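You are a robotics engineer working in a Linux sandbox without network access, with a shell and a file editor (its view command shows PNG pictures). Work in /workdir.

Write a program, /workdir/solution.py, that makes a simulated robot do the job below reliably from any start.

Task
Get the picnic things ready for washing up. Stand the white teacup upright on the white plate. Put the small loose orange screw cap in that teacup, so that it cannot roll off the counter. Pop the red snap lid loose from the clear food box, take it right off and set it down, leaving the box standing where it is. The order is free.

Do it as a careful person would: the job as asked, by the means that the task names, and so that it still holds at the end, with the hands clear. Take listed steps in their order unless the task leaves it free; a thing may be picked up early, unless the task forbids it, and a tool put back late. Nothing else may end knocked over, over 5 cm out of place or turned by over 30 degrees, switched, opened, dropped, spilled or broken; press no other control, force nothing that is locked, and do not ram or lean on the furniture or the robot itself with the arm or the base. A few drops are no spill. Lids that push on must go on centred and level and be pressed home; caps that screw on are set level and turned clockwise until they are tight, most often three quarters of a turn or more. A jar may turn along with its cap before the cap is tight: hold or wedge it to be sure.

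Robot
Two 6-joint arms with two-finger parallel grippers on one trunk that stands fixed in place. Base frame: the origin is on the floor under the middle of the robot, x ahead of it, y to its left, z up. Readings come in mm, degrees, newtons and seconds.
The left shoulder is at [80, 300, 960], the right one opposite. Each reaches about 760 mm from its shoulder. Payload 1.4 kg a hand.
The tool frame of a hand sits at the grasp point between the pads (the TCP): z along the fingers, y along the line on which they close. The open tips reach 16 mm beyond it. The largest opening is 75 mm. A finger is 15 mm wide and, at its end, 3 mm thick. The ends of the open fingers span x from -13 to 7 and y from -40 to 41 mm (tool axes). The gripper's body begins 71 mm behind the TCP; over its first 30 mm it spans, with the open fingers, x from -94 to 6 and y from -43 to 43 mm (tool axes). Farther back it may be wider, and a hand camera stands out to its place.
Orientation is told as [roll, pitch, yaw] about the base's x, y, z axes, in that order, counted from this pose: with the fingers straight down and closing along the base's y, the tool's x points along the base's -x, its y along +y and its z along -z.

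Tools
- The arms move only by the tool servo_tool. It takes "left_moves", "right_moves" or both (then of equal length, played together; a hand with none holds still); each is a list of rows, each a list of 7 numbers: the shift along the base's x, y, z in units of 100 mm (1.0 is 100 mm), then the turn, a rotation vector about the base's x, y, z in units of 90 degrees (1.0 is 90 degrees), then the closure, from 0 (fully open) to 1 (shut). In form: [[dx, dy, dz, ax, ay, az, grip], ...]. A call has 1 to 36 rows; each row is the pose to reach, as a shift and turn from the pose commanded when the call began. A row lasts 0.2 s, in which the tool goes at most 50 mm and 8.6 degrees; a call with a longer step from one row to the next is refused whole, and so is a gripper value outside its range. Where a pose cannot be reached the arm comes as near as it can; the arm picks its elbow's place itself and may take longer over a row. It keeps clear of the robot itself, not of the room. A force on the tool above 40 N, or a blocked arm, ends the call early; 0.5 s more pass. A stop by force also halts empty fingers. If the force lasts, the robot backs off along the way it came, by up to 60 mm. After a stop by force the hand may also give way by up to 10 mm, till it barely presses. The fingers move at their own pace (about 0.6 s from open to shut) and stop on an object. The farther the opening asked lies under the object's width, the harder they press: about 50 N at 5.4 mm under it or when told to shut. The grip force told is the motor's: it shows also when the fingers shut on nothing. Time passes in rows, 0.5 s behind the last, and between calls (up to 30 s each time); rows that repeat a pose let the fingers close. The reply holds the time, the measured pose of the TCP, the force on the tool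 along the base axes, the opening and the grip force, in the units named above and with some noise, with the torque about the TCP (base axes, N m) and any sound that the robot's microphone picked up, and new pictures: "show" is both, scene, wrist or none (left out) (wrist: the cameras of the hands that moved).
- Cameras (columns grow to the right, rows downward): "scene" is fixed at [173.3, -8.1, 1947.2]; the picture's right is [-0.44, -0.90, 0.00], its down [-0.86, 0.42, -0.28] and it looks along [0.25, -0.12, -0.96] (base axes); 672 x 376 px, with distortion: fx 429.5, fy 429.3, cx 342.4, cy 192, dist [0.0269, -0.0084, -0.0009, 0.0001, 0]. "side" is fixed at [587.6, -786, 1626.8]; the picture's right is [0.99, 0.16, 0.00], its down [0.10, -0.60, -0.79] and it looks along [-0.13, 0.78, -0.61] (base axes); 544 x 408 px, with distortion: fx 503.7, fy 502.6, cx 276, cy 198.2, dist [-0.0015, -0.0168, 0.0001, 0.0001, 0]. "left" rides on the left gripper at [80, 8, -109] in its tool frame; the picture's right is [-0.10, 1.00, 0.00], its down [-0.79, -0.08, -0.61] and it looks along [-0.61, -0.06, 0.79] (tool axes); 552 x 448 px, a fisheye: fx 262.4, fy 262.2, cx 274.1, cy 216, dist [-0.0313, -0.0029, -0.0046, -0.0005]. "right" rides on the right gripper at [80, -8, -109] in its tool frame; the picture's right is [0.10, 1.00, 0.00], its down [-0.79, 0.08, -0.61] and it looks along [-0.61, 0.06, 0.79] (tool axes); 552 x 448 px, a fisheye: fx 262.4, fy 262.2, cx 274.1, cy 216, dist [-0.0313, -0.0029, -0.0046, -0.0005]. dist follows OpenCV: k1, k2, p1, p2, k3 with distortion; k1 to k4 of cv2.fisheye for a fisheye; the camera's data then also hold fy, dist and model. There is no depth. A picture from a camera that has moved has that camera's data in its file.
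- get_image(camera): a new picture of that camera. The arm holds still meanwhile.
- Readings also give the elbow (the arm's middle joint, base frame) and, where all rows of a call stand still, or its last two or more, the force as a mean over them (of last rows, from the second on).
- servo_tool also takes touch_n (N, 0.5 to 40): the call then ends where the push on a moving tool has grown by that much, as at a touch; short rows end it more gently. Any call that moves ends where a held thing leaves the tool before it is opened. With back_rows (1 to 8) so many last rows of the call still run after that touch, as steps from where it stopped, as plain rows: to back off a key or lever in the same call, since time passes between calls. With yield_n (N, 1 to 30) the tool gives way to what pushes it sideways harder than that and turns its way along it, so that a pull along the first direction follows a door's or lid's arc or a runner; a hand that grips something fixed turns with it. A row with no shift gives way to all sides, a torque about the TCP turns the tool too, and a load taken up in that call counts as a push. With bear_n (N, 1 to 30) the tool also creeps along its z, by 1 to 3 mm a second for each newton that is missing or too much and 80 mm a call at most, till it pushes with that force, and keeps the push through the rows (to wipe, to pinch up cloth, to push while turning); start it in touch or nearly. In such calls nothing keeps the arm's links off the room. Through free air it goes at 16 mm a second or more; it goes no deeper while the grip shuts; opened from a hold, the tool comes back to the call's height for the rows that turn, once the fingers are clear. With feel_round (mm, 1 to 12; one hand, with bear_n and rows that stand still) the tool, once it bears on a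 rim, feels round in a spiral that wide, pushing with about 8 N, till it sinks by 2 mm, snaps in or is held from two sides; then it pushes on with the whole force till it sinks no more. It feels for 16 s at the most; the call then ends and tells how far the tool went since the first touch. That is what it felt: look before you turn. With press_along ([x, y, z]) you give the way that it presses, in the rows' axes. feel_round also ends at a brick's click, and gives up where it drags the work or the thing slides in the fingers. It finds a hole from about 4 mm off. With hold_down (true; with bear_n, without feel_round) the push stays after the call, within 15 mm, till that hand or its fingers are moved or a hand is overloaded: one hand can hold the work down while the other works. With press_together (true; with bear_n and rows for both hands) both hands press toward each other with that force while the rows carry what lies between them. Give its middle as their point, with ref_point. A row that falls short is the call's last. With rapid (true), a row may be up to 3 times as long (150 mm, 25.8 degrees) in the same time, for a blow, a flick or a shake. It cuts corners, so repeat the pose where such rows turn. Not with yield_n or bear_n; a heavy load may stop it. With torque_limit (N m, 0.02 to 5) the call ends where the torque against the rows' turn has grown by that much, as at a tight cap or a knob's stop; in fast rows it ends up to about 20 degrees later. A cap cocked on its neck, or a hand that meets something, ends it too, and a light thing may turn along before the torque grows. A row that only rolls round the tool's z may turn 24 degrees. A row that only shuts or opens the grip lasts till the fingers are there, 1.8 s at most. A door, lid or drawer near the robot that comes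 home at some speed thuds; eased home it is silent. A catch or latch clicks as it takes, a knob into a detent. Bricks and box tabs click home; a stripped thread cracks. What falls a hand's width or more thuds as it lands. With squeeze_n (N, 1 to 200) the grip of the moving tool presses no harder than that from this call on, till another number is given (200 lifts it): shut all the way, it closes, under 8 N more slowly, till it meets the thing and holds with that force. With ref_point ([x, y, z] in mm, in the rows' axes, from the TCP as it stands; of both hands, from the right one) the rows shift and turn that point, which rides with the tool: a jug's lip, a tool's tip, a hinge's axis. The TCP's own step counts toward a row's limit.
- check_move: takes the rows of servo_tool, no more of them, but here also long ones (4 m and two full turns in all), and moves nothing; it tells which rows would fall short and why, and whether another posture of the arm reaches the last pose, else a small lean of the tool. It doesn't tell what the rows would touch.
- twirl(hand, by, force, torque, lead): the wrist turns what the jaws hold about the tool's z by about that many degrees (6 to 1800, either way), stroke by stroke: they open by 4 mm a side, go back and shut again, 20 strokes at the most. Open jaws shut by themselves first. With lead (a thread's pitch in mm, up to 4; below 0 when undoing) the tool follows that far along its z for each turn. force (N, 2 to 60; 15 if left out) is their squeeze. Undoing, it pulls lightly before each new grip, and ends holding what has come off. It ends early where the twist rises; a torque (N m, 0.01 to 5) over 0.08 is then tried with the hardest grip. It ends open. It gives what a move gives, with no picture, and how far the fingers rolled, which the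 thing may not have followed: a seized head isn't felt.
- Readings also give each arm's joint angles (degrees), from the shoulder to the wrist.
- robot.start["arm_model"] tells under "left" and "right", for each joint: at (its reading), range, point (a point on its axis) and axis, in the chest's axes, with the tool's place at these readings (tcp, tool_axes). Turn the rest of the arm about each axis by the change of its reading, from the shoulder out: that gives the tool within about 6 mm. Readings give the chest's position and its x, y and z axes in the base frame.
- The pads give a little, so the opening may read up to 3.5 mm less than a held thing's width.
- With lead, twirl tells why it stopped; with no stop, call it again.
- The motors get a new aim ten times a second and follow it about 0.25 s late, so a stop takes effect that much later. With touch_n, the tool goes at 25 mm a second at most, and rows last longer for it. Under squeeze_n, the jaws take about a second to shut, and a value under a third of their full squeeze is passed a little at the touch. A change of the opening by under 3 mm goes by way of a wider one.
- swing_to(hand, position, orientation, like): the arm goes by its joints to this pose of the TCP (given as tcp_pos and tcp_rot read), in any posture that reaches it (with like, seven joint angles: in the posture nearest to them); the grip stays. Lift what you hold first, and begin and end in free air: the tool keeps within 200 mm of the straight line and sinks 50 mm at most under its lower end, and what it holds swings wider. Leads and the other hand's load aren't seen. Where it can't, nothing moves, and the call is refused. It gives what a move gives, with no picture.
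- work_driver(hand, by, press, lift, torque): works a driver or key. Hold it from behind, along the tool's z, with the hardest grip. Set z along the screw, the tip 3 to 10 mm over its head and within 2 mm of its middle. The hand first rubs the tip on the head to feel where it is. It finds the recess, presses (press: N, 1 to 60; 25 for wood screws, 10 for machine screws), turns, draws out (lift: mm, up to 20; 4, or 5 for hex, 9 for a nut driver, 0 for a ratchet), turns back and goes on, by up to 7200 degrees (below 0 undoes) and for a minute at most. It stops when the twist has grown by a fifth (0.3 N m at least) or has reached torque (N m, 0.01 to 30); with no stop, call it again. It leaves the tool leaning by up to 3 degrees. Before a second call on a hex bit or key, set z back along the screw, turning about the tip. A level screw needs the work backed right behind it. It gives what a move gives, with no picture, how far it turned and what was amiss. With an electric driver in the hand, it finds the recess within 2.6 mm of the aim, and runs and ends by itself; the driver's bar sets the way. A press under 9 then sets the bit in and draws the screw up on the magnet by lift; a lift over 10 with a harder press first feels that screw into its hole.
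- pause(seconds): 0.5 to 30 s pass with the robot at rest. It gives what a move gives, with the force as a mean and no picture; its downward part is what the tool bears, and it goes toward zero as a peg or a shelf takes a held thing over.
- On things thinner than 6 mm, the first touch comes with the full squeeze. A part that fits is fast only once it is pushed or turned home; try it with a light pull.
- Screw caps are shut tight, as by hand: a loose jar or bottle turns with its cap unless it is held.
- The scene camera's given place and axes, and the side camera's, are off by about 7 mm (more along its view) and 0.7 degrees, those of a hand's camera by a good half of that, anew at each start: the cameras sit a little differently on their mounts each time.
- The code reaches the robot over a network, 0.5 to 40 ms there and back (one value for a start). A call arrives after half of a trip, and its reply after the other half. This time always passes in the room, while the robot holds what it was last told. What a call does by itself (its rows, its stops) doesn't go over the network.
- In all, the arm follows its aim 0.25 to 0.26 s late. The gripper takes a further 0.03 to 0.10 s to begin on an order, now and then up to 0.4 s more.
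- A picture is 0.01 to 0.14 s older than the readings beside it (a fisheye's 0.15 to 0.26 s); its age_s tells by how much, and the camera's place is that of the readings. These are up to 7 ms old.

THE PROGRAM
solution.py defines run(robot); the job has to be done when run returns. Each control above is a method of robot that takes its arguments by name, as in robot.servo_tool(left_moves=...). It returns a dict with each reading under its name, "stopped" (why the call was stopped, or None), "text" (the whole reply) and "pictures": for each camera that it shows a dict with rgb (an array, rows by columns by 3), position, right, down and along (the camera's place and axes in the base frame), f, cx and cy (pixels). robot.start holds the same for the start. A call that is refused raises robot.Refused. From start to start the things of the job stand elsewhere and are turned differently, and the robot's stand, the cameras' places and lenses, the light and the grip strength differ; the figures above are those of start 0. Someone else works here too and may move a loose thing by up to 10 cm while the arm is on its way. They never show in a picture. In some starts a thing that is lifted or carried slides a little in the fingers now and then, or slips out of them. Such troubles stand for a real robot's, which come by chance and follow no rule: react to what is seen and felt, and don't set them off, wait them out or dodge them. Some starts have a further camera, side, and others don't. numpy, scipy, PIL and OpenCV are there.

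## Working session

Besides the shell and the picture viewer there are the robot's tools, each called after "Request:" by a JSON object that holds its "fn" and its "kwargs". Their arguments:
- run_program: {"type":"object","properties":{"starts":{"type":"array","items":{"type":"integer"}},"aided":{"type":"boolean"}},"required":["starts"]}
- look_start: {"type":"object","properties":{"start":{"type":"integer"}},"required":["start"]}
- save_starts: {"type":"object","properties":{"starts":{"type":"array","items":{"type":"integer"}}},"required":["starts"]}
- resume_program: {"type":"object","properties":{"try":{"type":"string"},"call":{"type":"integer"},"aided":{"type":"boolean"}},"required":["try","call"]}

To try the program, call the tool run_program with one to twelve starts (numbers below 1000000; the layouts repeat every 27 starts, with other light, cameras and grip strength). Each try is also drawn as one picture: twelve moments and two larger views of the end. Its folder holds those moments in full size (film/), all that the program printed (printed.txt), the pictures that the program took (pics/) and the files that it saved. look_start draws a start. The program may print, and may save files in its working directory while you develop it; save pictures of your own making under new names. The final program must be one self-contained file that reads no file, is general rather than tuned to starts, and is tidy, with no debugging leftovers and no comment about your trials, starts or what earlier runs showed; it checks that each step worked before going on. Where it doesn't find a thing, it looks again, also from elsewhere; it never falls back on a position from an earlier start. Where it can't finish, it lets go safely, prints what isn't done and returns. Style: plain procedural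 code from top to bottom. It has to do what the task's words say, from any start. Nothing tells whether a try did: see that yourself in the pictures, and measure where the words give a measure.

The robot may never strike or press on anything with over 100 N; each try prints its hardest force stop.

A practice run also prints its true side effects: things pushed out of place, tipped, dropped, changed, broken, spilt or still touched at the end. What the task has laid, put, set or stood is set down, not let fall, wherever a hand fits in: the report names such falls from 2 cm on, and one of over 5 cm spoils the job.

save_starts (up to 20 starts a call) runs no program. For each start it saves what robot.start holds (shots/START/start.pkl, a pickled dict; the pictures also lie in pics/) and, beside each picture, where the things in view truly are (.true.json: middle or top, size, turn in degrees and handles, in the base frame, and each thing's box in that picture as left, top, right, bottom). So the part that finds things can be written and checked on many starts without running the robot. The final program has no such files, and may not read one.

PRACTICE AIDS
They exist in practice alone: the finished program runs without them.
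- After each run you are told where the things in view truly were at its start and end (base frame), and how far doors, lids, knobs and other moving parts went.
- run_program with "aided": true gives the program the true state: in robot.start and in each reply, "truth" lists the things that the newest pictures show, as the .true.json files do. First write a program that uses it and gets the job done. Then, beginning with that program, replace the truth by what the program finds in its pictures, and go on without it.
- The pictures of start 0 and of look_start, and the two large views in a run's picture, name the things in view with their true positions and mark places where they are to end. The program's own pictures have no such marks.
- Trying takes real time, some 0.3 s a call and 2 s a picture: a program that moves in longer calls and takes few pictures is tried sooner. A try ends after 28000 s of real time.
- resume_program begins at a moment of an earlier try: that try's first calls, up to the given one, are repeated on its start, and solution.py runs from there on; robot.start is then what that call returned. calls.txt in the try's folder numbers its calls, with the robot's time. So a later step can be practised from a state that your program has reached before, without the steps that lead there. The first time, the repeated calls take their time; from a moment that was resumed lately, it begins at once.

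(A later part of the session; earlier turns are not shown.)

```bash
cd /workdir; cat src/c_find.py
```

```text
# ---------------------------------------------------------------- finding the things
# A thing's place is [x, y, z of its foot, yaw]. Its outline is fitted to the edges of its tint.

EDGE_CONTRAST = {"plate": 0.3, "cup": 0.3, "cap": 0.3, "lid": 0.4}
ROUND_THINGS = {"plate": (PLATE_RADIUS, PLATE_HEIGHT, 7), "cup": (CUP_RADIUS, CUP_HEIGHT, 14),
                "cap": (CAP_RADIUS, 11, 8)}  # radius and height of the rim, and the room around it
LOOSE_TRUST = np.array([0.1, 0.1, 0.1, 0.2, 0.1, 0.4])  # in the guess, as mm of outline for each mm or degree
HANDLE = np.array([[54, 0, 57], [59, 0, 55], [63, 0, 51], [65, 0, 45.0]])


def ring(radius, z, count=48):
    angles = np.linspace(0, 2 * np.pi, count, endpoint=False)
    return np.c_[radius * np.cos(angles), radius * np.sin(angles), np.full(count, z)]


def shape_of(thing):
    if thing == "plate":
        return np.vstack([ring(PLATE_RADIUS, PLATE_HEIGHT - 2), ring(PLATE_RADIUS - 1, PLATE_HEIGHT)])
    if thing == "cup":
        return np.vstack([ring(r, z) for r, z in CUP_PROFILE])
    if thing == "cap":
        return np.vstack([ring(CAP_RADIUS, 0), ring(CAP_RADIUS - 0.5, CAP_HEIGHT)])
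    straight = np.array([LID_LENGTH, LID_WIDTH, 0]) / 2 - [LID_CORNER, LID_CORNER, 0]
    levels = ((0, 0), (0, LID_HEIGHT - 5), (1.5, LID_HEIGHT - 1.5), (5, LID_HEIGHT))
    corners = np.vstack([ring(LID_CORNER - inset, z) for inset, z in levels])
    return corners + np.sign(corners) * straight


def at_place(points, place):
    return points @ about(2, place[3]).T + place[:3]


def tint(cam, thing):
    """An image in which the thing stands out by its colour."""
    red, green, blue = cv2.split(cv2.GaussianBlur(cam["rgb"].astype(np.float32), (0, 0), 0.6))
    r, g, b = np.log(red + 12), np.log(green + 12), np.log(blue + 12)
    if thing == "cap":
        strength = np.maximum(np.minimum(red - blue, 2.5 * (green - blue) + 20), 0)
        return (np.minimum(r - b, 2.2 * (g - b) + 0.2) + np.log(strength + 15)) / 2
    if thing == "lid":
        return np.minimum(r - g, r - 2 * g + b)
    return np.minimum(r, b)


def outline(cam, points, count=72):
    """Evenly spread points on the silhouette, and its outward normals in the picture."""
    rays = points - cam["position"]
    ahead = rays.mean(0) / np.linalg.norm(rays.mean(0))
    across = np.linalg.svd(ahead[None])[2][1:]
    flat = rays @ across.T / np.maximum(rays @ ahead, 1)[:, None]
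    hull = cv2.convexHull(flat.astype(np.float32), returnPoints=False)[:, 0]
    hull = np.r_[hull, hull[0]]
    way = np.r_[0, np.cumsum(np.linalg.norm(np.diff(flat[hull], axis=0), axis=1))]
    marks = np.linspace(0, way[-1], count, endpoint=False)
    edge = np.stack([np.interp(marks, way, points[hull, k]) for k in range(3)], 1)
    pixels = project(cam, edge)
    normals = (np.roll(pixels, -1, 0) - np.roll(pixels, 1, 0))[:, ::-1] * [1, -1]
    normals /= np.linalg.norm(normals, axis=1, keepdims=True) + 1e-9
    return edge, normals * np.sign((normals * (pixels - pixels.mean(0))).sum())


def unhidden(cam, pixels):
    """Which pixels are in view and not covered by the camera's own fingers."""
    seen = in_view(cam, pixels)
    if "fingers" in cam:
        seen &= sample(cam["fingers"], pixels.reshape(1, -1, 2)).reshape(seen.shape) == 0
    return seen


def fit_outline(cam, thing, guess, reach, loose=False):
    """The place that fits best within reach of the guess, and the share of the outline seen there.

    A loose lid may ride high and askew on the box; its height is then that of its near side's middle.
    """
    image, shape, place = tint(cam, thing), shape_of(thing), np.r_[guess, 0.0, 0.0]
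    pixels_per_mm = cam["f"] / np.linalg.norm(place[:3] - cam["position"])
    free = np.array([1, 1, loose, thing == "lid", loose, loose], float)
    spans = [1, 1, 0.6, 0.3, 0.15, 0.15] if loose else [1, 0.6, 0.3, 0.15]
    trust = loose * LOOSE_TRUST * pixels_per_mm

    def axes_at(place):
        return about(2, place[3]) @ about(1, place[4]) @ about(0, place[5])

    for span in np.maximum(np.array(spans) * reach * pixels_per_mm, 2.5):
        edge, normals = outline(cam, shape @ axes_at(place).T + place[:3])
        pixels = project(cam, edge)
        offsets = np.arange(-span - 1.5, span + 1.6, 0.25)
        probes = pixels[:, None] + offsets[:, None] * normals[:, None]
        values, seen = sample(image, probes), unhidden(cam, probes)
        drop = (values[:, :-12] - values[:, 12:]) * (seen[:, :-12] & seen[:, 12:])
        sharp = (values[:, 3:-9] - values[:, 9:-3]) * (drop > EDGE_CONTRAST[thing])
        offset = offsets[6:-6][(sharp * (1 - 0.4 * (offsets[6:-6] / span)**2)).argmax(1)]
        found = sharp.max(1) > 0
        if found.sum() < 12:
            return np.array(guess, float), 0.0
        local = (edge - place[:3]) @ axes_at(place)

        def misses(change):
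            tried = place + change * free
            moved = project(cam, local @ axes_at(tried).T + tried[:3]) - pixels
            return np.r_[((moved * normals).sum(1) - offset)[found], 0.05 * change + trust * (tried - np.r_[guess, 0, 0])]

        fit = least_squares(misses, np.zeros(6), loss="cauchy", f_scale=max(0.8, span / 3))
        place = place + fit.x * free
        agree = np.abs(fit.fun[:-6]) < 1 + (1 + 0.012 * np.ptp(shape[:, 0])) * pixels_per_mm
        share = agree.sum() / max(unhidden(cam, pixels).sum(), len(pixels) / 2)
    S["tilt"] = place[4:].copy()  # DEV
    across = axes_at(place)[:, 1]
    place[2] -= np.sign(across[0]) * across[2] * LID_WIDTH / 2
    return place[:4], share


def handle_direction(cam, place):
    image, yaws, scores = tint(cam, "cup"), np.arange(-180, 180, 4), []
    for yaw in yaws:
        rows = np.stack([at_place(HANDLE + [0, side, 0], np.r_[place[:3], yaw]) for side in (0, -11, 11)])
        middle, one, other = sample(image, project(cam, rows))
        scores.append((middle - 0.7 * np.maximum(one, other) - 0.3 * np.minimum(one, other)).mean())
    return yaws[np.argmax(scores)]


def guesses_for(cam, thing, foot):
    """Likely places of a thing anywhere on the front part of the counter."""
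    xs, ys = np.arange(FRONT_EDGE - 120, BACK_ROW + 150, 2.5), np.arange(-750, 700, 2.5)
    allowed = ((xs > FRONT_EDGE) & (xs < BACK_ROW + 15))[:, None]
    if thing == "lid":
        view, seen = top_view(cam, tint(cam, thing), foot + LID_HEIGHT - 5, xs, ys)
        red = cv2.morphologyEx(((view > 0.45) & seen).astype(np.uint8), cv2.MORPH_CLOSE, np.ones((5, 5)))
        blobs = cv2.findContours(red, cv2.RETR_EXTERNAL, cv2.CHAIN_APPROX_NONE)[0]
        guesses = []
        for blob in sorted(blobs, key=cv2.contourArea, reverse=True)[:2]:
            corners = cv2.boxPoints(cv2.minAreaRect(blob))[:, ::-1] * 2.5 + [xs[0], ys[0]]
            long_side = max(np.diff(corners[:3], axis=0), key=np.linalg.norm)
            if np.linalg.norm(long_side) > 0.6 * LID_LENGTH:
                guesses.append(np.r_[corners.mean(0), foot, bearing(long_side)])
        return guesses
    radius, height, room = ROUND_THINGS[thing]
    view, seen = top_view(cam, tint(cam, thing), foot + height, xs, ys)
    view, steps = cv2.GaussianBlur(view, (0, 0), 0.8), []
    for way in ring(1, 0, 24)[:, :2]:
        inner, outer = (np.round(way * r / 2.5).astype(int) for r in (radius - 6.5, radius + room))
        steps.append((np.roll(view, inner, (0, 1)) - np.roll(view, outer, (0, 1))) * np.roll(seen, outer, (0, 1)))
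    # Look-alikes, the white inside of a mug and the orange print on a bag, have blue around them.
    colour = top_view(cam, cam["rgb"], foot + height, xs, ys)[0]
    not_blue = (colour[..., 2] < 1.3 * colour[..., 0] + 15).astype(np.uint8)
    allowed = allowed & seen & (cv2.distanceTransform(not_blue, cv2.DIST_L2, 3) > 52 / 2.5)
    score, guesses = np.sort(steps, 0)[4:12].mean(0) * allowed, []
    while score.max() > 1.2 * EDGE_CONTRAST[thing] and len(guesses) < 6:
        i, j = np.unravel_index(score.argmax(), score.shape)
        log("    guess", thing, xs[i], ys[j], round(float(score.max()) * 100))  # DEV
        guesses.append(np.array([xs[i], ys[j], foot, 0.0]))
        cv2.circle(score, (int(j), int(i)), int(radius / 2.5) + 4, 0, -1)
    return guesses


def colours(cam, place, radius, z):
    return sample(cam["rgb"], project(cam, at_place(ring(radius, z), place))[None])[0].astype(float)


def looks_right(cam, thing, place):
    if thing == "lid":
        return True
    radius, height, _ = ROUND_THINGS[thing]
    r, g, b = np.median(colours(cam, place, radius * (0.5 if thing == "cap" else 0.85), height), axis=0)
    return r > 1.7 * b and r > 1.2 * g > 1.4 * b if thing == "cap" else b > 0.62 * r


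def find(cam, thing, foot):
    """The thing's place in a picture, or None."""
    for guess in guesses_for(cam, thing, foot):
        place, share = fit_outline(cam, thing, guess, 6 if thing == "cap" else 12)
        log("    try", thing, place, round(100 * share), looks_right(cam, thing, place))  # DEV
        if share > 0.55 and looks_right(cam, thing, place):
            if thing == "cup":
                place[3] = handle_direction(cam, place)
            return place
    return None


def find_cup_on_plate(cam, plate):
    """White on white, the cup shows from above as a bright rim round a shaded inside."""
    spots = block(np.arange(-64, 65, 2), np.arange(-64, 65, 2), [PLATE_FLOOR]) + plate[:3]
    inside, rim = (sample(tint(cam, "cup"), project(cam, spots[:, None] + ring(radius, CUP_HEIGHT, 32)))
                   for radius in (35, 42))
    score = np.sort(rim - inside)[:, 3:16].mean(1)
    log("  cup on plate", score.max() * 100, spots[score.argmax()] - plate[:3])  # DEV
    return np.r_[spots[score.argmax()], 0] if score.max() > 0.045 else None


def is_orange(colour):
    r, g, b = np.moveaxis(colour.astype(float), -1, 0)
    return (r > 2 * b + 15) & (r > 1.3 * g) & (g > 1.1 * b)


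def cap_in_cup(cam, cup):
    """Whether enough orange shows through the cup's mouth."""
    mouth = block(np.arange(-36, 37, 1.5), np.arange(-36, 37, 1.5), [CUP_HEIGHT])
    pixels = project(cam, cup[:3] + mouth[gap(mouth, np.zeros(3)) < 36])
    orange = is_orange(sample(cam["rgb"], pixels[None])[0]) & unhidden(cam, pixels)
    log("  orange", orange.sum() * 1.5**2)  # DEV
    return bool(orange.sum() * 1.5**2 > 90)


def warmth(cam, points):
    """How much redder than blue these points look. The clear box is greyer than the counter."""
    colour = np.log(sample(cam["rgb"], project(cam, points)) + 10.0)
    return colour[..., 0] - colour[..., 2]


def box_foot_height(cam, box):
    """How high over the counter the box's near wall ends, seen from the front."""
    axis, heights = box_axis(box), np.arange(-22, 48)
    foot = box[:3] - 37 * heading(axis - 90) + np.outer(np.linspace(-45, 25, 36), heading(axis))
    profile = np.median(warmth(cam, foot + heights[:, None, None] * UP), axis=1)
    return heights[10 + np.convolve(profile, np.repeat([-1, 1], 10), "valid").argmax()]


def open_box_showing(cam, box):
    """Whether the box stands open at its place, seen from above."""
    inside = block(np.arange(-60, 61, 3), np.arange(-30, 31, 3), [LID_SEAT])
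    counter = block(np.arange(FRONT_EDGE + 20, 600, 6), np.arange(-400, 300, 6), [COUNTER])
    greyness = 1 - np.median(warmth(cam, at_place(inside, box)[None])) / np.median(warmth(cam, counter[None]))
    log("  open box", greyness * 100)  # DEV
    return greyness > 0.15
```

```bash
cd /workdir; cat src/d_move.py
```

```text
# ---------------------------------------------------------------- room around the hand

def line(*corners, spacing=6.0):
    corners = np.array(corners, float)
    return np.vstack([np.linspace(a, b, int(np.linalg.norm(b - a) / spacing) + 2)
                      for a, b in zip(corners[:-1], corners[1:])])


def block(xs, ys, zs):
    return np.stack(np.meshgrid(xs, ys, zs), -1).reshape(-1, 3).astype(float)


FINGER = np.vstack([
    line([8, 0, 12], [8, 0, -58]), line([8, 2, 12], [8, 7, -18], [8, 23, -58]),
    line([0, 0, 14], [-14, 0, 2], [-39, 0, -36], [-88, 0, -58]),
    line([0, 2, 14], [-14, 3, 2], [-25, 6, -15], [-39, 13, -36], [-88, 23, -58], [8, 23, -58])])
BODY = np.vstack([
    block(np.linspace(-94, 6, 5), np.linspace(-52, 52, 5), [-68, -100]),
    block([62, 98], [-24, 0, 24], [-95, -128]), block([25, 45], [-15, 15], [-105]),
    block([-84, -44, -4], [-38, 0, 38], [-135, -170, -205])])


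def finger_points(width, side):
    return (FINGER + [0, width / 2, 0]) * [1, side, 1]


def hand_points(pose, width, load=()):
    points = np.vstack([finger_points(width, 1), finger_points(width, -1), BODY, np.reshape(load, (-1, 3))])
    return points @ pose[1].T + pose[0]


def room_to(thing, place, points):
    """Distance of each point from a thing; the cup is hollow."""
    x, y, z = ((points - place[:3]) @ about(2, place[3])).T
    r = np.hypot(x, y)
    if thing == "cup":
        wall = line([0, CUP_FLOOR - 2], *(CUP_PROFILE[2:] - [1.5, 1]), spacing=3)
        body = np.hypot(r[:, None] - wall[:, 0], z[:, None] - wall[:, 1]).min(1) - 1.5
        return np.minimum(body, np.hypot(np.maximum(np.hypot(x - 54, z - 43) - 11, 0), y) - 5 + 99 * (r < 40))
    if thing == "plate":
        return np.maximum(r - PLATE_RADIUS, z - np.interp(r, [55, 95], [PLATE_FLOOR, PLATE_HEIGHT]))
    if thing == "cap":
        return np.maximum(r - CAP_RADIUS, z - CAP_HEIGHT)
    beside = np.max([abs(x) - LID_LENGTH / 2, abs(y) - LID_WIDTH / 2, (abs(x) + abs(y) - 115) * 0.707], 0)
    return np.maximum(beside, z - LID_HEIGHT - (LID_SEAT if thing == "box" else 0))


def room(points, ignore=()):
    """The least distance of the points from the things and from the row of things at the back."""
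    least = np.maximum(BACK_ROW + 10 - points[:, 0], points[:, 2] - COUNTER - 250).min()
    for thing, place in S["places"].items():
        if thing not in ignore:
            least = min(least, room_to(thing, place, points).min())
    return least


def headroom(points):
    """The least height of the points over the counter."""
    return np.maximum(points[:, 2] - COUNTER, FRONT_EDGE - points[:, 0]).min()


def freedom(hand, *poses):
    """How many degrees the joints stay from their limits at these poses."""
    q = np.array([joints_for(hand, pose) for pose in poses])
    return np.minimum(q - JOINT_LOW, JOINT_HIGH - q).min()


def azimuth_to(hand, place):
    return bearing(place[:3] - ARM_BASE[hand])


# ---------------------------------------------------------------- moving and looking

PARKED = {"left": np.array([42.0, 2, 91, 82, 90, 0]), "right": np.array([-42.0, 2, 91, 82, 90, 0])}


def listen(reply):
    """The lid pops as it comes loose and snaps as it goes on."""
    for sound in re.findall("pop|snap", str(reply.get("heard"))):
        S["latched"] = sound == "snap"


def send(hand, aims, **options):
    """Command these poses, a row each. Tells whether the call ran through."""
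    for first in range(0, len(aims), 20):
        place, rot = S["aim"][hand]
        part = aims[first:first + 20]
        rows = [[*((p - place) / 100), *(turn_between(rot, r) / 90), S["closure"][hand]] for p, r in part]
        reply = S["robot"].servo_tool(**{hand + "_moves": np.array(rows).tolist()}, **options)
        note(reply)
        S["aim"][hand] = part[-1]
        listen(reply)
        extra = [l for l in reply["text"].split("\n") if not l.startswith(("left_", "right_", "t:", "chest", "left joints", "right joints"))]  # DEV
        log("     ", hand[0], "t", reply["t"], true_pose(hand)[0], "open", opening(hand), "F", reply[hand + "_contact_force"], reply["stopped"] or "", " | ".join(extra)[:300])  # DEV
        if reply["stopped"] or "out of reach" in reply["text"]:
            S["aim"][hand] = S["read"][hand]
            return False
    return True


def follow(hand, path, speed=44.0, trim=False):
    """Move through these joint readings, at speed mm a row at most, leading by the joints' friction."""
    start, aim = read_joints(hand), inverse(hand, S["aim"][hand])
    side = S["friction"][hand]
    lead = aim - start - side
    if not trim:
        most = 1.6 if hand in S["load"] else 0.25
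        lead = np.clip(lead, -most, most)
    aims = [aim]
    for a, b in zip([start, *path], path):
        side = np.where(abs(b - a) > 0.06, FRICTION * np.sign(b - a), side)
        aims += list(np.linspace(a, b, 12)[1:] + lead + side)
    poses = [forward(hand, q) for q in aims]
    effort = np.cumsum([0] + [max(np.linalg.norm(b[0] - a[0]) / speed, np.linalg.norm(turn_between(a[1], b[1])) / 7.6)
                              + 1e-6 for a, b in zip(poses, poses[1:])])
    marks = effort[-1] * (1 - np.cos(np.linspace(0, np.pi, int(effort[-1] * np.pi / 2) + 2)[1:])) / 2
    rows = np.stack([np.interp(np.r_[marks, marks[-1]], effort, q) for q in np.transpose(aims)], 1)
    ran = send(hand, [forward(hand, q) for q in np.clip(rows, *JOINT_STOPS)])
    print(hand, *np.round(np.r_[start, aim, path[-1], aims[-1], read_joints(hand), side, lead], 3), int(trim), int(hand in S["load"]), speed, file=open("joints.txt", "a"))  # DEV
    S["friction"][hand] = np.clip(aims[-1] - read_joints(hand) - lead, -FRICTION, FRICTION) * ran
    if not ran:
        raise RuntimeError(f"the {hand} arm was stopped: {S['reply']['stopped'] or 'out of reach'}")


def between(first, second, spacing=20.0):
    """Poses on the straight way from one to the other, without the first."""
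    change = turn_between(first[1], second[1])
    count = int(max(np.linalg.norm(second[0] - first[0]) / spacing, np.linalg.norm(change) / 8)) + 1
    return [(first[0] + s * (second[0] - first[0]), turn(s * change) @ first[1]) for s in np.linspace(0, 1, count + 1)[1:]]


def straight(hand, *poses, speed=15.0):
    way = [p for a, b in zip([true_pose(hand), *poses], poses) for p in between(a, b)]
    follow(hand, [np.clip(joints_for(hand, p), *JOINT_STOPS) for p in way], speed)


def settle(hand, pose, tolerance=1.5, tries=3):
    """Trim what is left of the way to a pose; tells how far off the hand stays."""
    for left in range(tries, -1, -1):
        place, rot = true_pose(hand)
        miss = np.linalg.norm(pose[0] - place)
        if left == 0 or miss < tolerance and np.linalg.norm(turn_between(rot, pose[1])) < 2:
            log("    settled", miss, "after", tries - left)  # DEV
            return miss
        follow(hand, [np.clip(joints_for(hand, pose), *JOINT_STOPS)], 15, trim=True)


def travel(hand, goal):
    """Go to these joint readings through free air, by way of a higher level where needed."""
    start, best = read_joints(hand), None
    width, load = max(opening(hand), FULL_OPENING * (1 - S["closure"][hand])), S["load"].get(hand, ())
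    for lift in (0, 4, 8, 13, 20):
        rise = np.array([0, lift, 0, 0, 0, 0])
        path = [start - rise, goal - rise, goal] if lift else [goal]
        poses = [corrected(hand, q, S["errors"]) for a, b in zip([start, *path], path)
                 for q in np.linspace(a, b, int(abs(b - a).max() / 3) + 2)]
        clouds = [hand_points(pose, width, load) for pose in poses]
        free = np.array([min(room(c), headroom(c)) for c in clouds])
        need = [free[end] + 0.15 * np.array([np.linalg.norm(p[0] - poses[end][0]) for p in poses]) - 3 for end in (0, -1)]
        spare = (free - np.minimum(np.minimum(*need), 28)).min()
        if best is None or spare > best[0]:
            best = spare, path
        if spare >= 0:
            break
    log("   travel", hand, "lift", lift, "spare", best[0], "to", goal)  # DEV
    follow(hand, best[1])
    # After falling short, the robot may count the rows from another pose than the one on record.
    if np.linalg.norm(forward(hand, np.clip(goal, *JOINT_STOPS))[0] - S["read"][hand][0]) > 14:
        log("   RESYNC", hand, read_joints(hand) - goal)  # DEV
        S["aim"][hand] = S["read"][hand]
        follow(hand, [goal])


def set_fingers(hand, width, **options):
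    S["closure"][hand] = 1 - width / FULL_OPENING
    send(hand, [S["aim"][hand]] * (7 if width == 0 else 3), **options)


def keep_hold(hand, points):
    """From now on these points ride with the hand."""
    place, rot = S["taken"][hand] = true_pose(hand)
    S["load"][hand] = (points - place) @ rot


def let_go(hand, width):
    set_fingers(hand, width)
    S["load"].pop(hand, None)


def park(hand):
    if abs(read_joints(hand) - PARKED[hand]).max() > 8:
        travel(hand, PARKED[hand])


def go_over(hand, pose):
    """Go to a pose in free air, with the other hand out of the way."""
    park(OTHER[hand])
    travel(hand, joints_for(hand, pose))


def picture(camera):
    reply = S["robot"].get_image(camera=camera)
    listen(reply)
    S["truth"] = reply.get("truth") or S.get("truth")  # DEV
    return reply["pictures"][camera]


def keep(cam, name):  # DEV
    S["shots"] = S.get("shots", 0) + 1  # DEV
    pickle.dump({"cam": cam, "places": S["places"], "truth": S.get("truth"), "pose": {h: true_pose(h) for h in HANDS}, "load": S["load"]}, open(f"v{S['shots']:03d}_{name}.pkl", "wb"))  # DEV
    log("    picture", S["shots"], name)  # DEV
    return cam  # DEV
# DEV
# DEV
def look_from_above():
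    cam = scene_camera(picture("scene"), S["errors"])
    keep(cam, "scene")  # DEV
    return cam


def look(hand):
    """A picture of the hand's camera, placed by the counter's grain, with the fingers masked."""
    cam = picture(hand)
    calibrate(hand, cam)
    cam = hand_camera(hand, cam, S["errors"])
    place, rot = true_pose(hand)
    cam["fingers"] = np.zeros(cam["rgb"].shape[:2], np.uint8)
    for side in (1, -1):
        pixels = project(cam, finger_points(opening(hand), side) @ rot.T + place)
        cv2.fillConvexPoly(cam["fingers"], cv2.convexHull(np.round(pixels).astype(np.int32)), 255)
    cam["fingers"] = cv2.dilate(cam["fingers"], np.ones((5, 5)))
    keep(cam, hand)  # DEV
    return cam


def begin(robot):
    begin_calibration(robot.start)
    S.update(robot=robot, aim=dict(S["read"]), friction={hand: np.zeros(6) for hand in HANDS},
             closure=dict.fromkeys(HANDS, 0.0), load={}, taken={}, places={}, latched=True)
```

```bash
cd /workdir; cat src/e_plan.py; cat src/z_run.py
```

```text
# ---------------------------------------------------------------- choosing the grips

CAP_GRIP = np.array([2.0, 0.0, 8.0])  # in the tool frame; held 10 mm over the cap's foot
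CAP_OPEN, CUP_OPEN = 46.0, 32.0
CUP_LIFT = 38.0


def plan_cap_grip(hand, place):
    """The best way to take or set the cap at a place: cost, pose above, pose of the grip, opening."""
    plans = []
    for tilt in range(15, 50, 4):
        for skew in range(-60, 61, 12):
            grip = pose_with(CAP_GRIP, place[:3] + 10 * UP, attitude(azimuth_to(hand, place) + skew, tilt))
            above = shifted(grip, 40 * UP - 15 * grip[1][:, 2])
            free = freedom(hand, grip, above)
            for width in (CAP_OPEN, 37.0) if free > 2 else ():
                clouds = [hand_points(pose, width) for pose in between(above, grip, 28)]
                clear = min(room(cloud, ["cap"]) for cloud in clouds)
                if clear > 1:
                    cost = tilt + abs(skew) / 4 + 2 * max(0, 8 - free) + 3 * max(0, 12 - clear) + (CAP_OPEN - width)
                    plans.append((cost, above, grip, width))
    return min(plans, key=lambda plan: plan[0], default=None)


def plan_cap_release(hand, cup, load):
    """The deepest way into the cup: how far the cap is left over its floor, pose above, pose within."""
    plans, middle = [], load.mean(0)
    for tilt in range(10, 61, 5):
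        rot = attitude(azimuth_to(hand, cup), tilt)
        ahead = heading(azimuth_to(hand, cup))
        way_out = UP - np.tan(np.radians(max(tilt - 18, 0))) * ahead
        for height in range(2, 40, 2):
            spot = cup[:3] + (CUP_FLOOR + CAP_HEIGHT / 2 + height) * UP
            poses = [pose_with(middle, spot + beyond * ahead, rot) for beyond in range(-6, 22, 3)]
            rooms = [room_to("cup", cup, hand_points(pose, 2 * CAP_RADIUS + 3, load)).min() for pose in poses]
            if max(rooms) > 3.5:
                within = poses[np.argmax(rooms)]
                above = shifted(within, (CUP_HEIGHT - CUP_FLOOR - height + 18) * way_out)
                if freedom(hand, within, above) > 2 and room(hand_points(within, 35), ["cup", "cap"]) > 5:
                    plans.append((max(height, 8) - max(rooms) + tilt / 10, height, above, within))
                    if height >= 8:
                        break
    return min(plans, key=lambda plan: plan[0])[1:] if plans else None


def cup_grip(cup, azimuth, tilt, side):
    """A pinch of the cup's wall, on its left or right as seen along the fingers."""
    ahead = heading(azimuth)
    spot = cup[:3] + (CUP_HEIGHT - 10) * UP + side * (CUP_RADIUS - 2.7) * heading(azimuth + 90)
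    rot = turn(-side * CUP_TAPER * ahead) @ attitude(azimuth, tilt)
    return pose_with(np.array([0, 0, 3.0]), spot + 0.28 * (tilt - 27) * ahead, rot)


def cup_grip_cost(hand, cup, azimuth, tilt, side, lift):
    pose = cup_grip(cup, azimuth, tilt, side)
    free = freedom(hand, pose, shifted(pose, lift * UP))
    if free < 2:
        return np.inf
    cloud = hand_points(pose, CUP_OPEN)
    clear = min(room(cloud, ["cup", "cap"]), headroom(cloud))
    skew = abs(azimuth - azimuth_to(hand, cup))
    return skew / 6 + 2 * max(0, 8 - free) + 2 * max(0, 12 - clear) if clear > 3 else np.inf


def plan_cup_setting(hand, goal, tilt, side):
    """Cost, azimuth and place for setting the cup down; it swings a little outward in the pinch."""
    plans = []
    for short in (8, 16):
        place = goal - short * np.r_[heading(azimuth_to(hand, goal)), 0]
        for azimuth in azimuth_to(hand, goal) + np.arange(-24, 25, 8):
            plans.append((short - 8 + cup_grip_cost(hand, place, azimuth, tilt, side, 40), azimuth, place))
    return min(plans, key=lambda plan: plan[0])


def plan_cup_move(cup, goal):
    """Cost, hand, azimuth, tilt and side of the best grip for taking the cup to the goal."""
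    plans = [(np.inf,)]
    for hand in HANDS:
        for tilt in range(20, 66, 3):
            for side in (1, -1) if tilt < min(plans)[0] else ():
                cost = tilt + plan_cup_setting(hand, goal, tilt, side)[0]
                for azimuth in azimuth_to(hand, cup) + np.arange(-40, 41, 10) if cost < np.inf else ():
                    if abs(wrap(azimuth + 90 * side - cup[3])) > 65:
                        plans.append((cost + cup_grip_cost(hand, cup, azimuth, tilt, side, 50), hand, azimuth, tilt, side))
    return min(plans)


def free_spots(radius, ignore):
    """Places at the front of the counter where it is bare for this far around."""
    xs, ys = np.arange(FRONT_EDGE, BACK_ROW, 5.0), np.arange(-600, 500, 5.0)
    cam = S["overview"]
    view, seen = top_view(cam, cv2.GaussianBlur(cam["rgb"].astype(np.float32), (0, 0), 2), COUNTER, xs, ys)
    warmth = np.log((view[..., 0] + 5) / (view[..., 2] + 5))
    bare = seen & (warmth > 0.4 * np.median(warmth[seen]))
    cells = block(xs, ys, [COUNTER]).reshape(len(ys), len(xs), 3).swapaxes(0, 1)
    for thing, place in S["places"].items():
        if thing in ignore:
            bare |= gap(cells, place) < 2 * CUP_RADIUS
    for thing, place in S["places"].items():
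        if thing not in ignore:
            bare &= room_to(thing, place, cells.reshape(-1, 3)).reshape(bare.shape) > (20 if thing == "cup" else 0)
    bare[[0, -1]] = False
    wide = 5 * cv2.distanceTransform(bare.astype(np.uint8), cv2.DIST_L2, 5) > radius
    return [np.r_[cell, 0] for cell in cells[::2, ::2][wide[::2, ::2]]]


def meeting_spots(thing, radius):
    """Free places of the counter, the easiest for both hands first."""
    spots = sorted(free_spots(radius, [thing]), key=lambda spot: max(gap(spot, ARM_BASE[hand]) for hand in HANDS))
    if not spots:
        raise RuntimeError(f"no free place to pass the {thing} from hand to hand")
    return spots


FINGERTIP = np.array([7.0, 0.0, 13.0])  # in the tool frame, between the two tips
LID_PINCH = np.array([3.0, 0.0, 13.5])
BOX_SKEW, BOX_TILT = 22.5, 43.0
LID_OPEN, RIM_RISE = 50.0, 10.5
PINCH_DEPTH, PINCH_TILT, SETTING_TILT, LID_LIFT = 45.9, 82.0, 68.0, 26.0


def box_axis(box):
    """The bearing of the box's long side, toward the left."""
    return 90 + wrap(2 * box[3] - 180) / 2


def box_grip(box, skew, tilt=BOX_TILT):
    """A slanting grip round the box's right end, the fingers' edges under the lid's rim."""
    axis = box_axis(box)
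    spot = box[:3] - 51.5 * heading(axis) - 7.2 * heading(axis - 90) + 26 * UP
    return pose_with(FINGERTIP, spot, attitude(axis - skew, tilt, 180))


def box_approach(box):
    """The poses that lead to that grip, turned as far as the arm's reach asks for."""
    def free(skew):
        return freedom("right", box_grip(box, skew), box_grip(box, skew, BOX_TILT - 14))
    skew = min(BOX_SKEW + np.arange(-8, 13), key=lambda skew: abs(skew - BOX_SKEW) + 4 * max(0, 5 - free(skew)))
    if free(skew) < -2:
        raise RuntimeError("the box is out of reach")
    ahead, way = heading(box_axis(box) - skew), []
    for back, height, more in ((58, 60, 24), (42, 6, 10), (25, 0, 4), (8, 0, 0), (0, 0, 0)):
        poses = [shifted(box_grip(box, skew + s), height * UP - back * ahead) for s in np.linspace(0, more, 9)]
        way.append(max(poses, key=lambda pose: min(freedom("right", pose), 6)))
    log("  way", skew, free(skew))  # DEV
    return way


def lid_pinch(lid, depth, tilt=PINCH_TILT):
    """A pinch in the middle of the lid's near side, the tips this far from the lid's middle.

    The hand is held high: the lower finger lifts the rim to the upper one, which so cannot press it home.
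    """
    ahead = box_axis(lid) - 90
    return pose_with(LID_PINCH, lid[:3] + (LID_HEIGHT / 2 + RIM_RISE) * UP - depth * heading(ahead), attitude(ahead, tilt, -90))


def lid_setting(spot):
    """The lid's far edge touches first, as the hand has to slant down to keep clear of the counter."""
    return lid_pinch(spot + [0, 0, LID_FLAPS, 0], PINCH_DEPTH, SETTING_TILT)


def plan_lid_setting(box):
    """The nearest free place for the lid in front of the box."""
    ahead, plans = heading(box_axis(box) - 90), []
    for spot in free_spots(LID_WIDTH / 2 + 6, []):
        spot[3] = box[3]
        if (box - spot)[:3] @ ahead > LID_WIDTH + 10 and gap(spot, box) < 330:
            down = lid_setting(spot)
            free = freedom("right", down, shifted(down, -25 * ahead))
            lying = at_place(shape_of("lid")[:48], spot)
            clear = min(room(lying), room(hand_points(down, LID_OPEN)), lying[:, 0].min() - FRONT_EDGE - 12)
            if free > 2 and clear > 8:
                plans.append((gap(spot, box) + 6 * max(0, 20 - clear) + 5 * max(0, 8 - free), spot))
    if not plans:
        raise RuntimeError("no free place for the lid")
    return min(plans, key=lambda plan: plan[0])[1]


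# ---------------------------------------------------------------- the whole job

def survey():
    """With the arms out of the way, see from above where things are and what is done."""
    for hand in HANDS:
        park(hand)
    cam = S["overview"] = look_from_above()
    places, done, seen = S["places"], S["done"], set()
    for thing in ("plate", "cup", "cap", "lid" if S["lid_lifted"] else "box"):
        place = find_in(cam, thing)
        log("  survey", thing, place)  # DEV
        if place is not None:
            places[thing] = place
            seen.add(thing)
    done["cup"] = {"cup", "plate"} <= seen and cup_stands_on_plate()
    if "cup" in seen and cap_in_cup(cam, places["cup"]):
        done["cap"] = True
        places.pop("cap", None)
    elif "cap" in seen:
        done["cap"] = False
    done["lid"] = ("lid" in seen and open_box_showing(cam, places["box"])
                   and room_to("box", places["box"], at_place(shape_of("lid"), places["lid"])).min() > -8)
    if not done["lid"]:
        places.pop("lid", None)
    S.pop("focus", None)  # DEV
    tell_truth("survey")  # DEV
    log("STATE", done)  # DEV


def back_off(hand):
    """Leave the things by the way that has the most room."""
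    pose = true_pose(hand)
    if room(hand_points(pose, opening(hand))) < 25:
        back = -heading(bearing(pose[1][:, 2]))
        ways = [[shifted(pose, a * back + b * UP), shifted(pose, a * back + 70 * UP)] for a, b in ((0, 30), (20, 30), (45, 2))]
        straight(hand, *max(ways, key=lambda way: sum(
            min(room(hand_points(p, opening(hand))) - 4, 0) for p in between(pose, way[0], 5) + between(*way, 5))))


def put_back(hand):
    """Set what the hand holds down where it was taken."""
    if hand in S["load"] and opening(hand) > LEAST_HOLD["cup"]:
        taken = S["taken"][hand]
        if gap(taken[0], true_pose(hand)[0]) > 10:
            travel(hand, joints_for(hand, shifted(taken, CUP_LIFT * UP)))
        straight(hand, shifted(taken, -2 * UP), speed=7)


def loosen(hand):
    if S["closure"][hand] == 1 or S["reply"][hand + "_finger_force"] > 2:
        let_go(hand, min(FULL_OPENING, opening(hand) + 20))


def attempt(step, *arguments):
    """Tells whether a step ran through."""
    try:
        step(*arguments)
    except (RuntimeError, S["robot"].Refused) as trouble:
        print(f"Trouble: {trouble}.")
        log("TROUBLE", trouble)  # DEV
        return False
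    return True


JOBS = {"cap": (put_cap_in_cup, "the cap is not in the teacup"),
        "cup": (put_cup_on_plate, "the teacup does not stand on the plate"),
        "lid": (take_lid_off, "the lid is not off the box and set down")}
MOST_TRIES = 5


def run(robot):
    begin(robot)
    S.update(done=dict.fromkeys(JOBS, False), lid_lifted=False, cup_passed=False)
    tries = dict.fromkeys(JOBS, 0)
    attempt(survey)
    while True:
        left = [job for job in JOBS if not S["done"][job] and tries[job] < MOST_TRIES]
        if not left:
            break
        tries[left[0]] += 1
        if not attempt(JOBS[left[0]][0]):
            for hand in HANDS:
                for step in (put_back, loosen, back_off):
                    attempt(step, hand)
        attempt(survey)
    for job, (_, lack) in JOBS.items():
        if not S["done"][job]:
            print(f"Not done: {lack}.")
```

```bash
cd /workdir; cat src/f_steps.py
```

```text
# ---------------------------------------------------------------- keeping track of the things

def tell_truth(why):  # DEV
    names = {"cup": "teacup", "plate": "side plate", "cap": "orange bottle cap", "box": "food box", "lid": "lid"}  # DEV
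    names = {k: v for k, v in names.items() if k in S.get("focus", names)}  # DEV
    out = []  # DEV
    for key, name in names.items():  # DEV
        for t in S.get("truth") or []:  # DEV
            if t["name"] == name and t["centre"][0] < 850:  # DEV
                c = np.array(t["centre"]) - (12.5 * heading(t["yaw"]) if key == "cup" else 0)  # DEV
                out += [key, c, t["yaw"], t["tilt"]]  # DEV
    if out: log("  TRUE", why, *out)  # DEV
# DEV
# DEV
def views_of(near):
    """Pictures in which to seek a thing: from above first, then from the hands."""
    yield S["overview"]
    for spot in ([] if near is None else [near]) + [[500, -150], [500, 200], [520, 20], [480, -330]]:
        hand = "left" if spot[1] > 0 else "right"
        azimuth = bearing(np.asarray(spot[:2]) - ARM_BASE[hand][:2])
        out = np.clip(gap(spot[:2], ARM_BASE[hand][:2]) - 60, 300, 480)
        go_over(hand, (ARM_BASE[hand] + out * heading(azimuth) + 110 * UP, attitude(azimuth, max(15, (out - 290) / 5))))
        yield look(hand)


def on_plate(place):
    return "plate" in S["places"] and gap(place, S["places"]["plate"]) < PLATE_RADIUS - 15


def find_in(cam, thing):
    """The place of a thing in a picture, or None. The box is found by its lid."""
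    if thing == "box":
        place = find(cam, "lid", COUNTER + LID_SEAT)
        return None if place is None else place - [0, 0, LID_SEAT, 0]
    place = find(cam, thing, COUNTER + (LID_FLAPS if thing == "lid" else 0))
    if thing == "cup" and place is None and "plate" in S["places"] and "fingers" not in cam:
        return find_cup_on_plate(cam, S["places"]["plate"])
    if thing in ("cup", "cap") and place is not None and on_plate(place):
        return find(cam, thing, COUNTER + PLATE_FLOOR)
    return place


def seek(thing):
    for cam in views_of(S["places"].get(thing)):
        place = find_in(cam, thing)
        if place is not None:
            S["places"][thing] = place
            log("  found", thing, place)  # DEV
            return place
    raise RuntimeError(f"the {thing} was not found")


def still_there(hand, thing, reach=10):
    """Look at a thing from near by, and note its place. Tells whether it was where expected."""
    cam, before = look(hand), S["places"][thing]
    seat = np.array([0, 0, LID_SEAT if thing == "box" else 0, 0])
    place, share = fit_outline(cam, "lid" if thing == "box" else thing, before + seat, reach)
    log("  check", thing, place, "off", (place - seat - before), "share", round(share * 100))  # DEV
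    tell_truth("check")  # DEV
    if share > 0.42 and gap(place, before) < reach:
        S["places"][thing] = place - seat
        return True
    place = find_in(cam, thing)
    if place is None:
        place = find_in(look_from_above(), thing)
    log("  REFOUND", thing, place)  # DEV
    if place is None or gap(place, before) > 160:
        raise RuntimeError(f"the {thing} is no longer where it was")
    S["places"][thing] = place
    return gap(place, before) < reach / 2


def check_hold(hand, thing):
    if opening(hand) < LEAST_HOLD[thing]:
        S["load"].pop(hand, None)
        raise RuntimeError(f"the {thing} is not between the fingers")


# ---------------------------------------------------------------- the cap

def take_cap(hand):
    for _ in range(4):
        planned = S["places"]["cap"]
        plan = plan_cap_grip(hand, planned)
        if plan is None:
            raise RuntimeError("no room to grip the cap")
        _, above, grip, width = plan
        S["closure"][hand] = 1 - width / FULL_OPENING
        go_over(hand, above)
        if not still_there(hand, "cap"):
            continue
        straight(hand, shifted(grip, (S["places"]["cap"] - planned)[:3] + 16 * UP - 4 * grip[1][:, 2]))
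        if still_there(hand, "cap"):
            break
        straight(hand, above)
    else:
        raise RuntimeError("the cap does not stay put")
    grip = shifted(grip, (S["places"]["cap"] - planned)[:3])
    straight(hand, grip, speed=8)
    settle(hand, grip, 2, tries=2)
    set_fingers(hand, 0, squeeze_n=25)
    check_hold(hand, "cap")
    keep_hold(hand, at_place(shape_of("cap")[::4], S["places"].pop("cap")))
    straight(hand, shifted(grip, 18 * UP))
    check_hold(hand, "cap")


def pass_cap(giver, taker):
    """Move the cap to where the other hand can take it."""
    log("PASS")  # DEV
    for spot in meeting_spots("cap", 55)[:60:3]:
        setting = plan_cap_grip(giver, spot)
        if setting and plan_cap_grip(taker, spot):
            break
    else:
        raise RuntimeError("no place for the cap that both hands reach")
    take_cap(giver)
    _, above, grip, width = setting
    travel(giver, joints_for(giver, shifted(grip, 20 * UP)))
    check_hold(giver, "cap")
    look(giver)
    down = pose_with(S["load"][giver].mean(0), spot[:3] + CAP_HEIGHT / 2 * UP, grip[1])
    straight(giver, down, speed=8)
    let_go(giver, width)
    S["places"]["cap"] = spot
    straight(giver, above)


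def put_cap_in_cup():
    seek("plate")
    cup, cap = seek("cup"), seek("cap")
    if gap(cap, cup) < CUP_RADIUS + 25 and cap_in_cup(S["overview"], cup):
        return
    trial = pose_with(CAP_GRIP, 10 * UP, attitude(0, 30))
    load = (shape_of("cap")[::4] - trial[0]) @ trial[1]
    grips = {hand: plan_cap_grip(hand, cap) for hand in HANDS}
    drops = {hand: (plan_cap_release(hand, cup, load) or [np.inf])[0] for hand in HANDS}
    hand = min(HANDS, key=lambda h: drops[h] + (0 if grips[h] else 6))
    log("CAP", hand, drops, {h: g and round(g[0]) for h, g in grips.items()})  # DEV
    if drops[hand] == np.inf or not any(grips.values()):
        raise RuntimeError("the cap or the cup is out of reach")
    if grips[hand] is None:
        pass_cap(OTHER[hand], hand)
    take_cap(hand)
    for _ in range(4):
        planned = S["places"]["cup"]
        plan = plan_cap_release(hand, planned, S["load"][hand])
        if plan is None:
            raise RuntimeError("the cup is out of reach")
        log("  release", plan[0], plan[1][0], plan[2][0])  # DEV
        travel(hand, joints_for(hand, shifted(plan[1], 12 * UP)))
        check_hold(hand, "cap")
        if not still_there(hand, "cup"):
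            continue
        above = shifted(plan[1], (S["places"]["cup"] - planned)[:3])
        straight(hand, above)
        settle(hand, above)
        if still_there(hand, "cup", 6):
            break
    else:
        raise RuntimeError("the cup does not stay put")
    above, within = (shifted(pose, (S["places"]["cup"] - planned)[:3]) for pose in plan[1:])
    straight(hand, within, speed=10)
    settle(hand, within, 2, tries=1)
    check_hold(hand, "cap")
    let_go(hand, opening(hand) + 8)
    straight(hand, above, shifted(above, 12 * UP))
    S["done"]["cap"] = cap_in_cup(look(hand), S["places"]["cup"])
    tell_truth("released")  # DEV


# ---------------------------------------------------------------- the cup

def carry(hand, goal):
    """Take what the hand holds level to this pose, on an arc about the arm's base."""
    start = true_pose(hand)
    ends = [(azimuth_to(hand, p[0]), gap(p[0], ARM_BASE[hand]), p[0][2]) for p in (start, goal)]
    change = turn_between(start[1], goal[1])
    way = [(np.r_[ARM_BASE[hand][:2], z] + out * heading(azimuth), turn(s * change) @ start[1])
           for s, (azimuth, out, z) in zip(np.linspace(0, 1, 9)[1:], np.linspace(*ends, 9)[1:])]
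    straight(hand, *way, speed=30)


def take_cup(goal):
    """Pinch the cup's wall so that it can be set down at the goal. Tells the hand, its tilt and side."""
    for _ in range(4):
        plan = plan_cup_move(S["places"]["cup"], goal)
        log("CUP", *plan)  # DEV
        if plan[0] == np.inf:
            raise RuntimeError("the cup or its goal is out of reach")
        _, hand, azimuth, tilt, side = plan
        S["closure"][hand] = 1 - CUP_OPEN / FULL_OPENING
        go_over(hand, shifted(cup_grip(S["places"]["cup"], azimuth, tilt, side), 50 * UP))
        if still_there(hand, "cup"):
            straight(hand, shifted(cup_grip(S["places"]["cup"], azimuth, tilt, side), 30 * UP))
            if still_there(hand, "cup"):
                break
    else:
        raise RuntimeError("the cup does not stay put")
    grip = cup_grip(S["places"]["cup"], azimuth, tilt, side)
    straight(hand, grip, speed=10)
    settle(hand, grip, 2, tries=2)
    set_fingers(hand, 0, squeeze_n=200)
    check_hold(hand, "cup")
    keep_hold(hand, at_place(shape_of("cup")[::6], S["places"].pop("cup")))
    lifted = shifted(grip, CUP_LIFT * UP)
    straight(hand, lifted, speed=10)
    settle(hand, lifted, 5, tries=1)
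    check_hold(hand, "cup")
    return hand, tilt, side


def move_cup(spot=None):
    """Stand the cup on the plate, or at a spot of the counter."""
    def goal():
        return S["places"]["plate"] + [0, 0, PLATE_FLOOR, 0] if spot is None else spot
    hand, tilt, side = take_cup(goal())
    for _ in range(4):
        cost, azimuth, place = plan_cup_setting(hand, goal(), tilt, side)
        if cost == np.inf:
            raise RuntimeError("the plate is out of reach with this grip")
        down = cup_grip(place, azimuth, tilt, side)
        carry(hand, shifted(down, (COUNTER + CUP_LIFT - place[2]) * UP))
        check_hold(hand, "cup")
        if spot is not None or still_there(hand, "plate", 12):
            break
    else:
        raise RuntimeError("the plate does not stay put")
    straight(hand, shifted(down, 10 * UP), shifted(down, -6 * UP), speed=7)
    look(hand)  # DEV
    tell_truth("down")  # DEV
    let_go(hand, CUP_OPEN)
    S["places"]["cup"] = place
    straight(hand, shifted(down, 40 * UP))
    look(hand)  # DEV
    tell_truth("set")  # DEV


def put_cup_on_plate():
    plate, cup = seek("plate"), seek("cup")
    if cup_stands_on_plate():
        S["done"]["cup"] = True
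    elif plan_cup_move(cup, plate + [0, 0, PLATE_FLOOR, 0])[0] < 76 or S["cup_passed"]:
        move_cup()
    else:
        S["cup_passed"] = True
        move_cup(meeting_spots("cup", 72)[0])


def cup_stands_on_plate():
    return gap(S["places"]["cup"], S["places"]["plate"]) < 38


# ---------------------------------------------------------------- the lid

def tips_of(pose):
    return pose[0] + pose[1] @ FINGERTIP


def lever(hand, pivot):
    """Rock the hand a step upright about its fingertips, steering these toward the pivot."""
    mend = np.clip([0.3, 0.3, 0.6] * (pivot - tips_of(true_pose(hand))), -2.5, [2.5, 2.5, 1.5])
    tips = tips_of(S["aim"][hand]) + mend
    tips[2] = max(tips[2], tips_of(S["read"][hand])[2] - 12)
    rocked = pose_with(FINGERTIP, tips, S["aim"][hand][1] @ about(1, -2))
    return send(hand, [forward(hand, np.clip(inverse(hand, rocked), *JOINT_STOPS))] * 2)


def lever_lid(hand):
    """The fingertips hold the box by its wall while the fingers' edges lever the lid's end up."""
    set_fingers(hand, LEAST_HOLD["box"] - 3, squeeze_n=6)
    check_hold(hand, "box")
    # The box tapers away from the fingers; with no more than this left to close they cannot shoot it out.
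    narrowest = opening(hand) - 6
    set_fingers(hand, narrowest, squeeze_n=25)
    # The box's end is let rise a little. After the pop the lid has to go higher, or it snaps on again.
    start, steps_left = tips_of(true_pose(hand)), 2
    tell_tips(hand)  # DEV
    for _ in range(13):
        steps_left -= not S["latched"]
        if steps_left < 0 or opening(hand) < narrowest + 1 or not lever(hand, start + (2.5 if S["latched"] else 5) * UP):
            break
    log("  POPPED", _, S["latched"], opening(hand), tips_of(true_pose(hand)) - start)  # DEV


def tell_tips(hand):  # DEV
    t = [t for t in S.get("truth") or [] if t["name"] == "food box"]  # DEV
    p, r = true_pose(hand)  # DEV
    log("  TIPS", (p + r @ FINGERTIP - S["places"]["box"][:3]), "open", opening(hand), *(["box", t[0]["centre"], t[0]["yaw"], t[0]["tilt"]] if t else []))  # DEV
# DEV
# DEV
def pop_lid(hand):
    S["closure"][hand] = 0
    for _ in range(4):
        go_over(hand, box_approach(S["places"]["box"])[0])
        if still_there(hand, "box", 15):
            break
    else:
        raise RuntimeError("the box does not stay put")
    way = box_approach(S["places"]["box"])
    log("POP")  # DEV
    try:
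        for stage, speed in enumerate((15, 12, 8, 4), 1):
            straight(hand, way[stage], speed=speed)
            if stage > 2:
                settle(hand, way[stage], 1.5, tries=2)
            if stage == 2:
                look(hand)
        follow(hand, [read_joints(hand)])
        lever_lid(hand)
    finally:
        let_go(hand, FULL_OPENING)
        straight(hand, *way[stage - 1::-1], speed=12)
    still_there(hand, "box", 15)
    if S["latched"]:
        raise RuntimeError("the lid is still on fast")


def reach_for_rim(hand, lid, depth):
    """Bring the open fingers round the lid's rim, guided by pictures. Tells the lid's place."""
    for stand_off, speed in ((18, 15), (4, 8), (0, 4), (0, 4)):
        pose = lid_pinch(lid, depth + stand_off)
        straight(hand, pose, speed=speed)
        if not stand_off:
            settle(hand, pose, 0.8)
        cam = look(hand)
        lid, share = fit_outline(cam, "lid", lid, 7, loose=True)
        if share < 0.5:
            raise RuntimeError("the lid is no longer where it was")
        miss = (true_pose(hand)[0] - lid_pinch(lid, depth)[0]) @ about(2, box_axis(lid) - 90)
        log("  rim", lid, share * 100, "miss", miss)  # DEV
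        if abs(miss[0]) < 1 and abs(miss[2]) < 2.5:
            break
    return lid, cam


def take_lid(hand):
    """Pinch the loose lid's rim and lift it clear of the box. Tells where the lid was."""
    S["closure"][hand] = 1 - LID_OPEN / FULL_OPENING
    travel(hand, joints_for(hand, shifted(lid_pinch(S["places"]["box"] + [0, 0, LID_SEAT, 0], 85, 70), 35 * UP)))
    still_there(hand, "box", 15)
    lid, depth = S["places"]["box"] + [0, 0, LID_SEAT + 2, 0], PINCH_DEPTH
    for _ in range(5):
        lid, cam = reach_for_rim(hand, lid, depth)
        box = S["places"]["box"] = np.r_[lid[:2], COUNTER, lid[3]]
        standing, grip = box_foot_height(cam, box), true_pose(hand)
        for squeeze in (8, 30):
            set_fingers(hand, 0, squeeze_n=squeeze)
        if S["latched"]:
            raise RuntimeError("the lid snapped on again")
        if opening(hand) < LEAST_HOLD["lid"]:
            depth -= 1.2
        else:
            keep_hold(hand, at_place(shape_of("lid")[::4], lid + [0, 0, 6, 0]))
            straight(hand, shifted(grip, LID_LIFT * UP), speed=6)
            settle(hand, shifted(grip, LID_LIFT * UP), 4, tries=2)
            risen = box_foot_height(look(hand), box) - standing
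            log("  foot", standing, risen, "lift", true_pose(hand)[0] - grip[0], opening(hand))  # DEV
            tell_truth("lifted")  # DEV
            check_hold(hand, "lid")
            if risen < 7:
                return lid
            straight(hand, grip, speed=5)
            depth += 1.2
        let_go(hand, LID_OPEN)
    raise RuntimeError("the fingers get no hold on the lid alone")


def set_lid_down(hand, spot):
    down = lid_setting(spot)
    ahead, lifted = heading(box_axis(spot) - 90), true_pose(hand)
    log("  spot", spot, joints_for(hand, down))  # DEV
    straight(hand, shifted(lifted, (down[0] - lifted[0]) @ ahead * ahead), shifted(down, 28 * UP))
    check_hold(hand, "lid")
    look(hand)
    tell_truth("near")  # DEV
    straight(hand, down, speed=6)
    look(hand)  # DEV
    tell_truth("down")  # DEV
    let_go(hand, 26)
    S["places"]["lid"] = spot + [0, 0, LID_FLAPS, 0]
    straight(hand, shifted(down, -22 * ahead), shifted(down, -22 * ahead + 50 * UP), speed=10)


def take_lid_off():
    hand = "right"
    S["focus"] = "box lid"  # DEV
    seek("box")
    plan_lid_setting(S["places"]["box"])
    if S["latched"]:
        pop_lid(hand)
    lid = take_lid(hand)
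    S["lid_lifted"] = True
    set_lid_down(hand, plan_lid_setting(lid))
```

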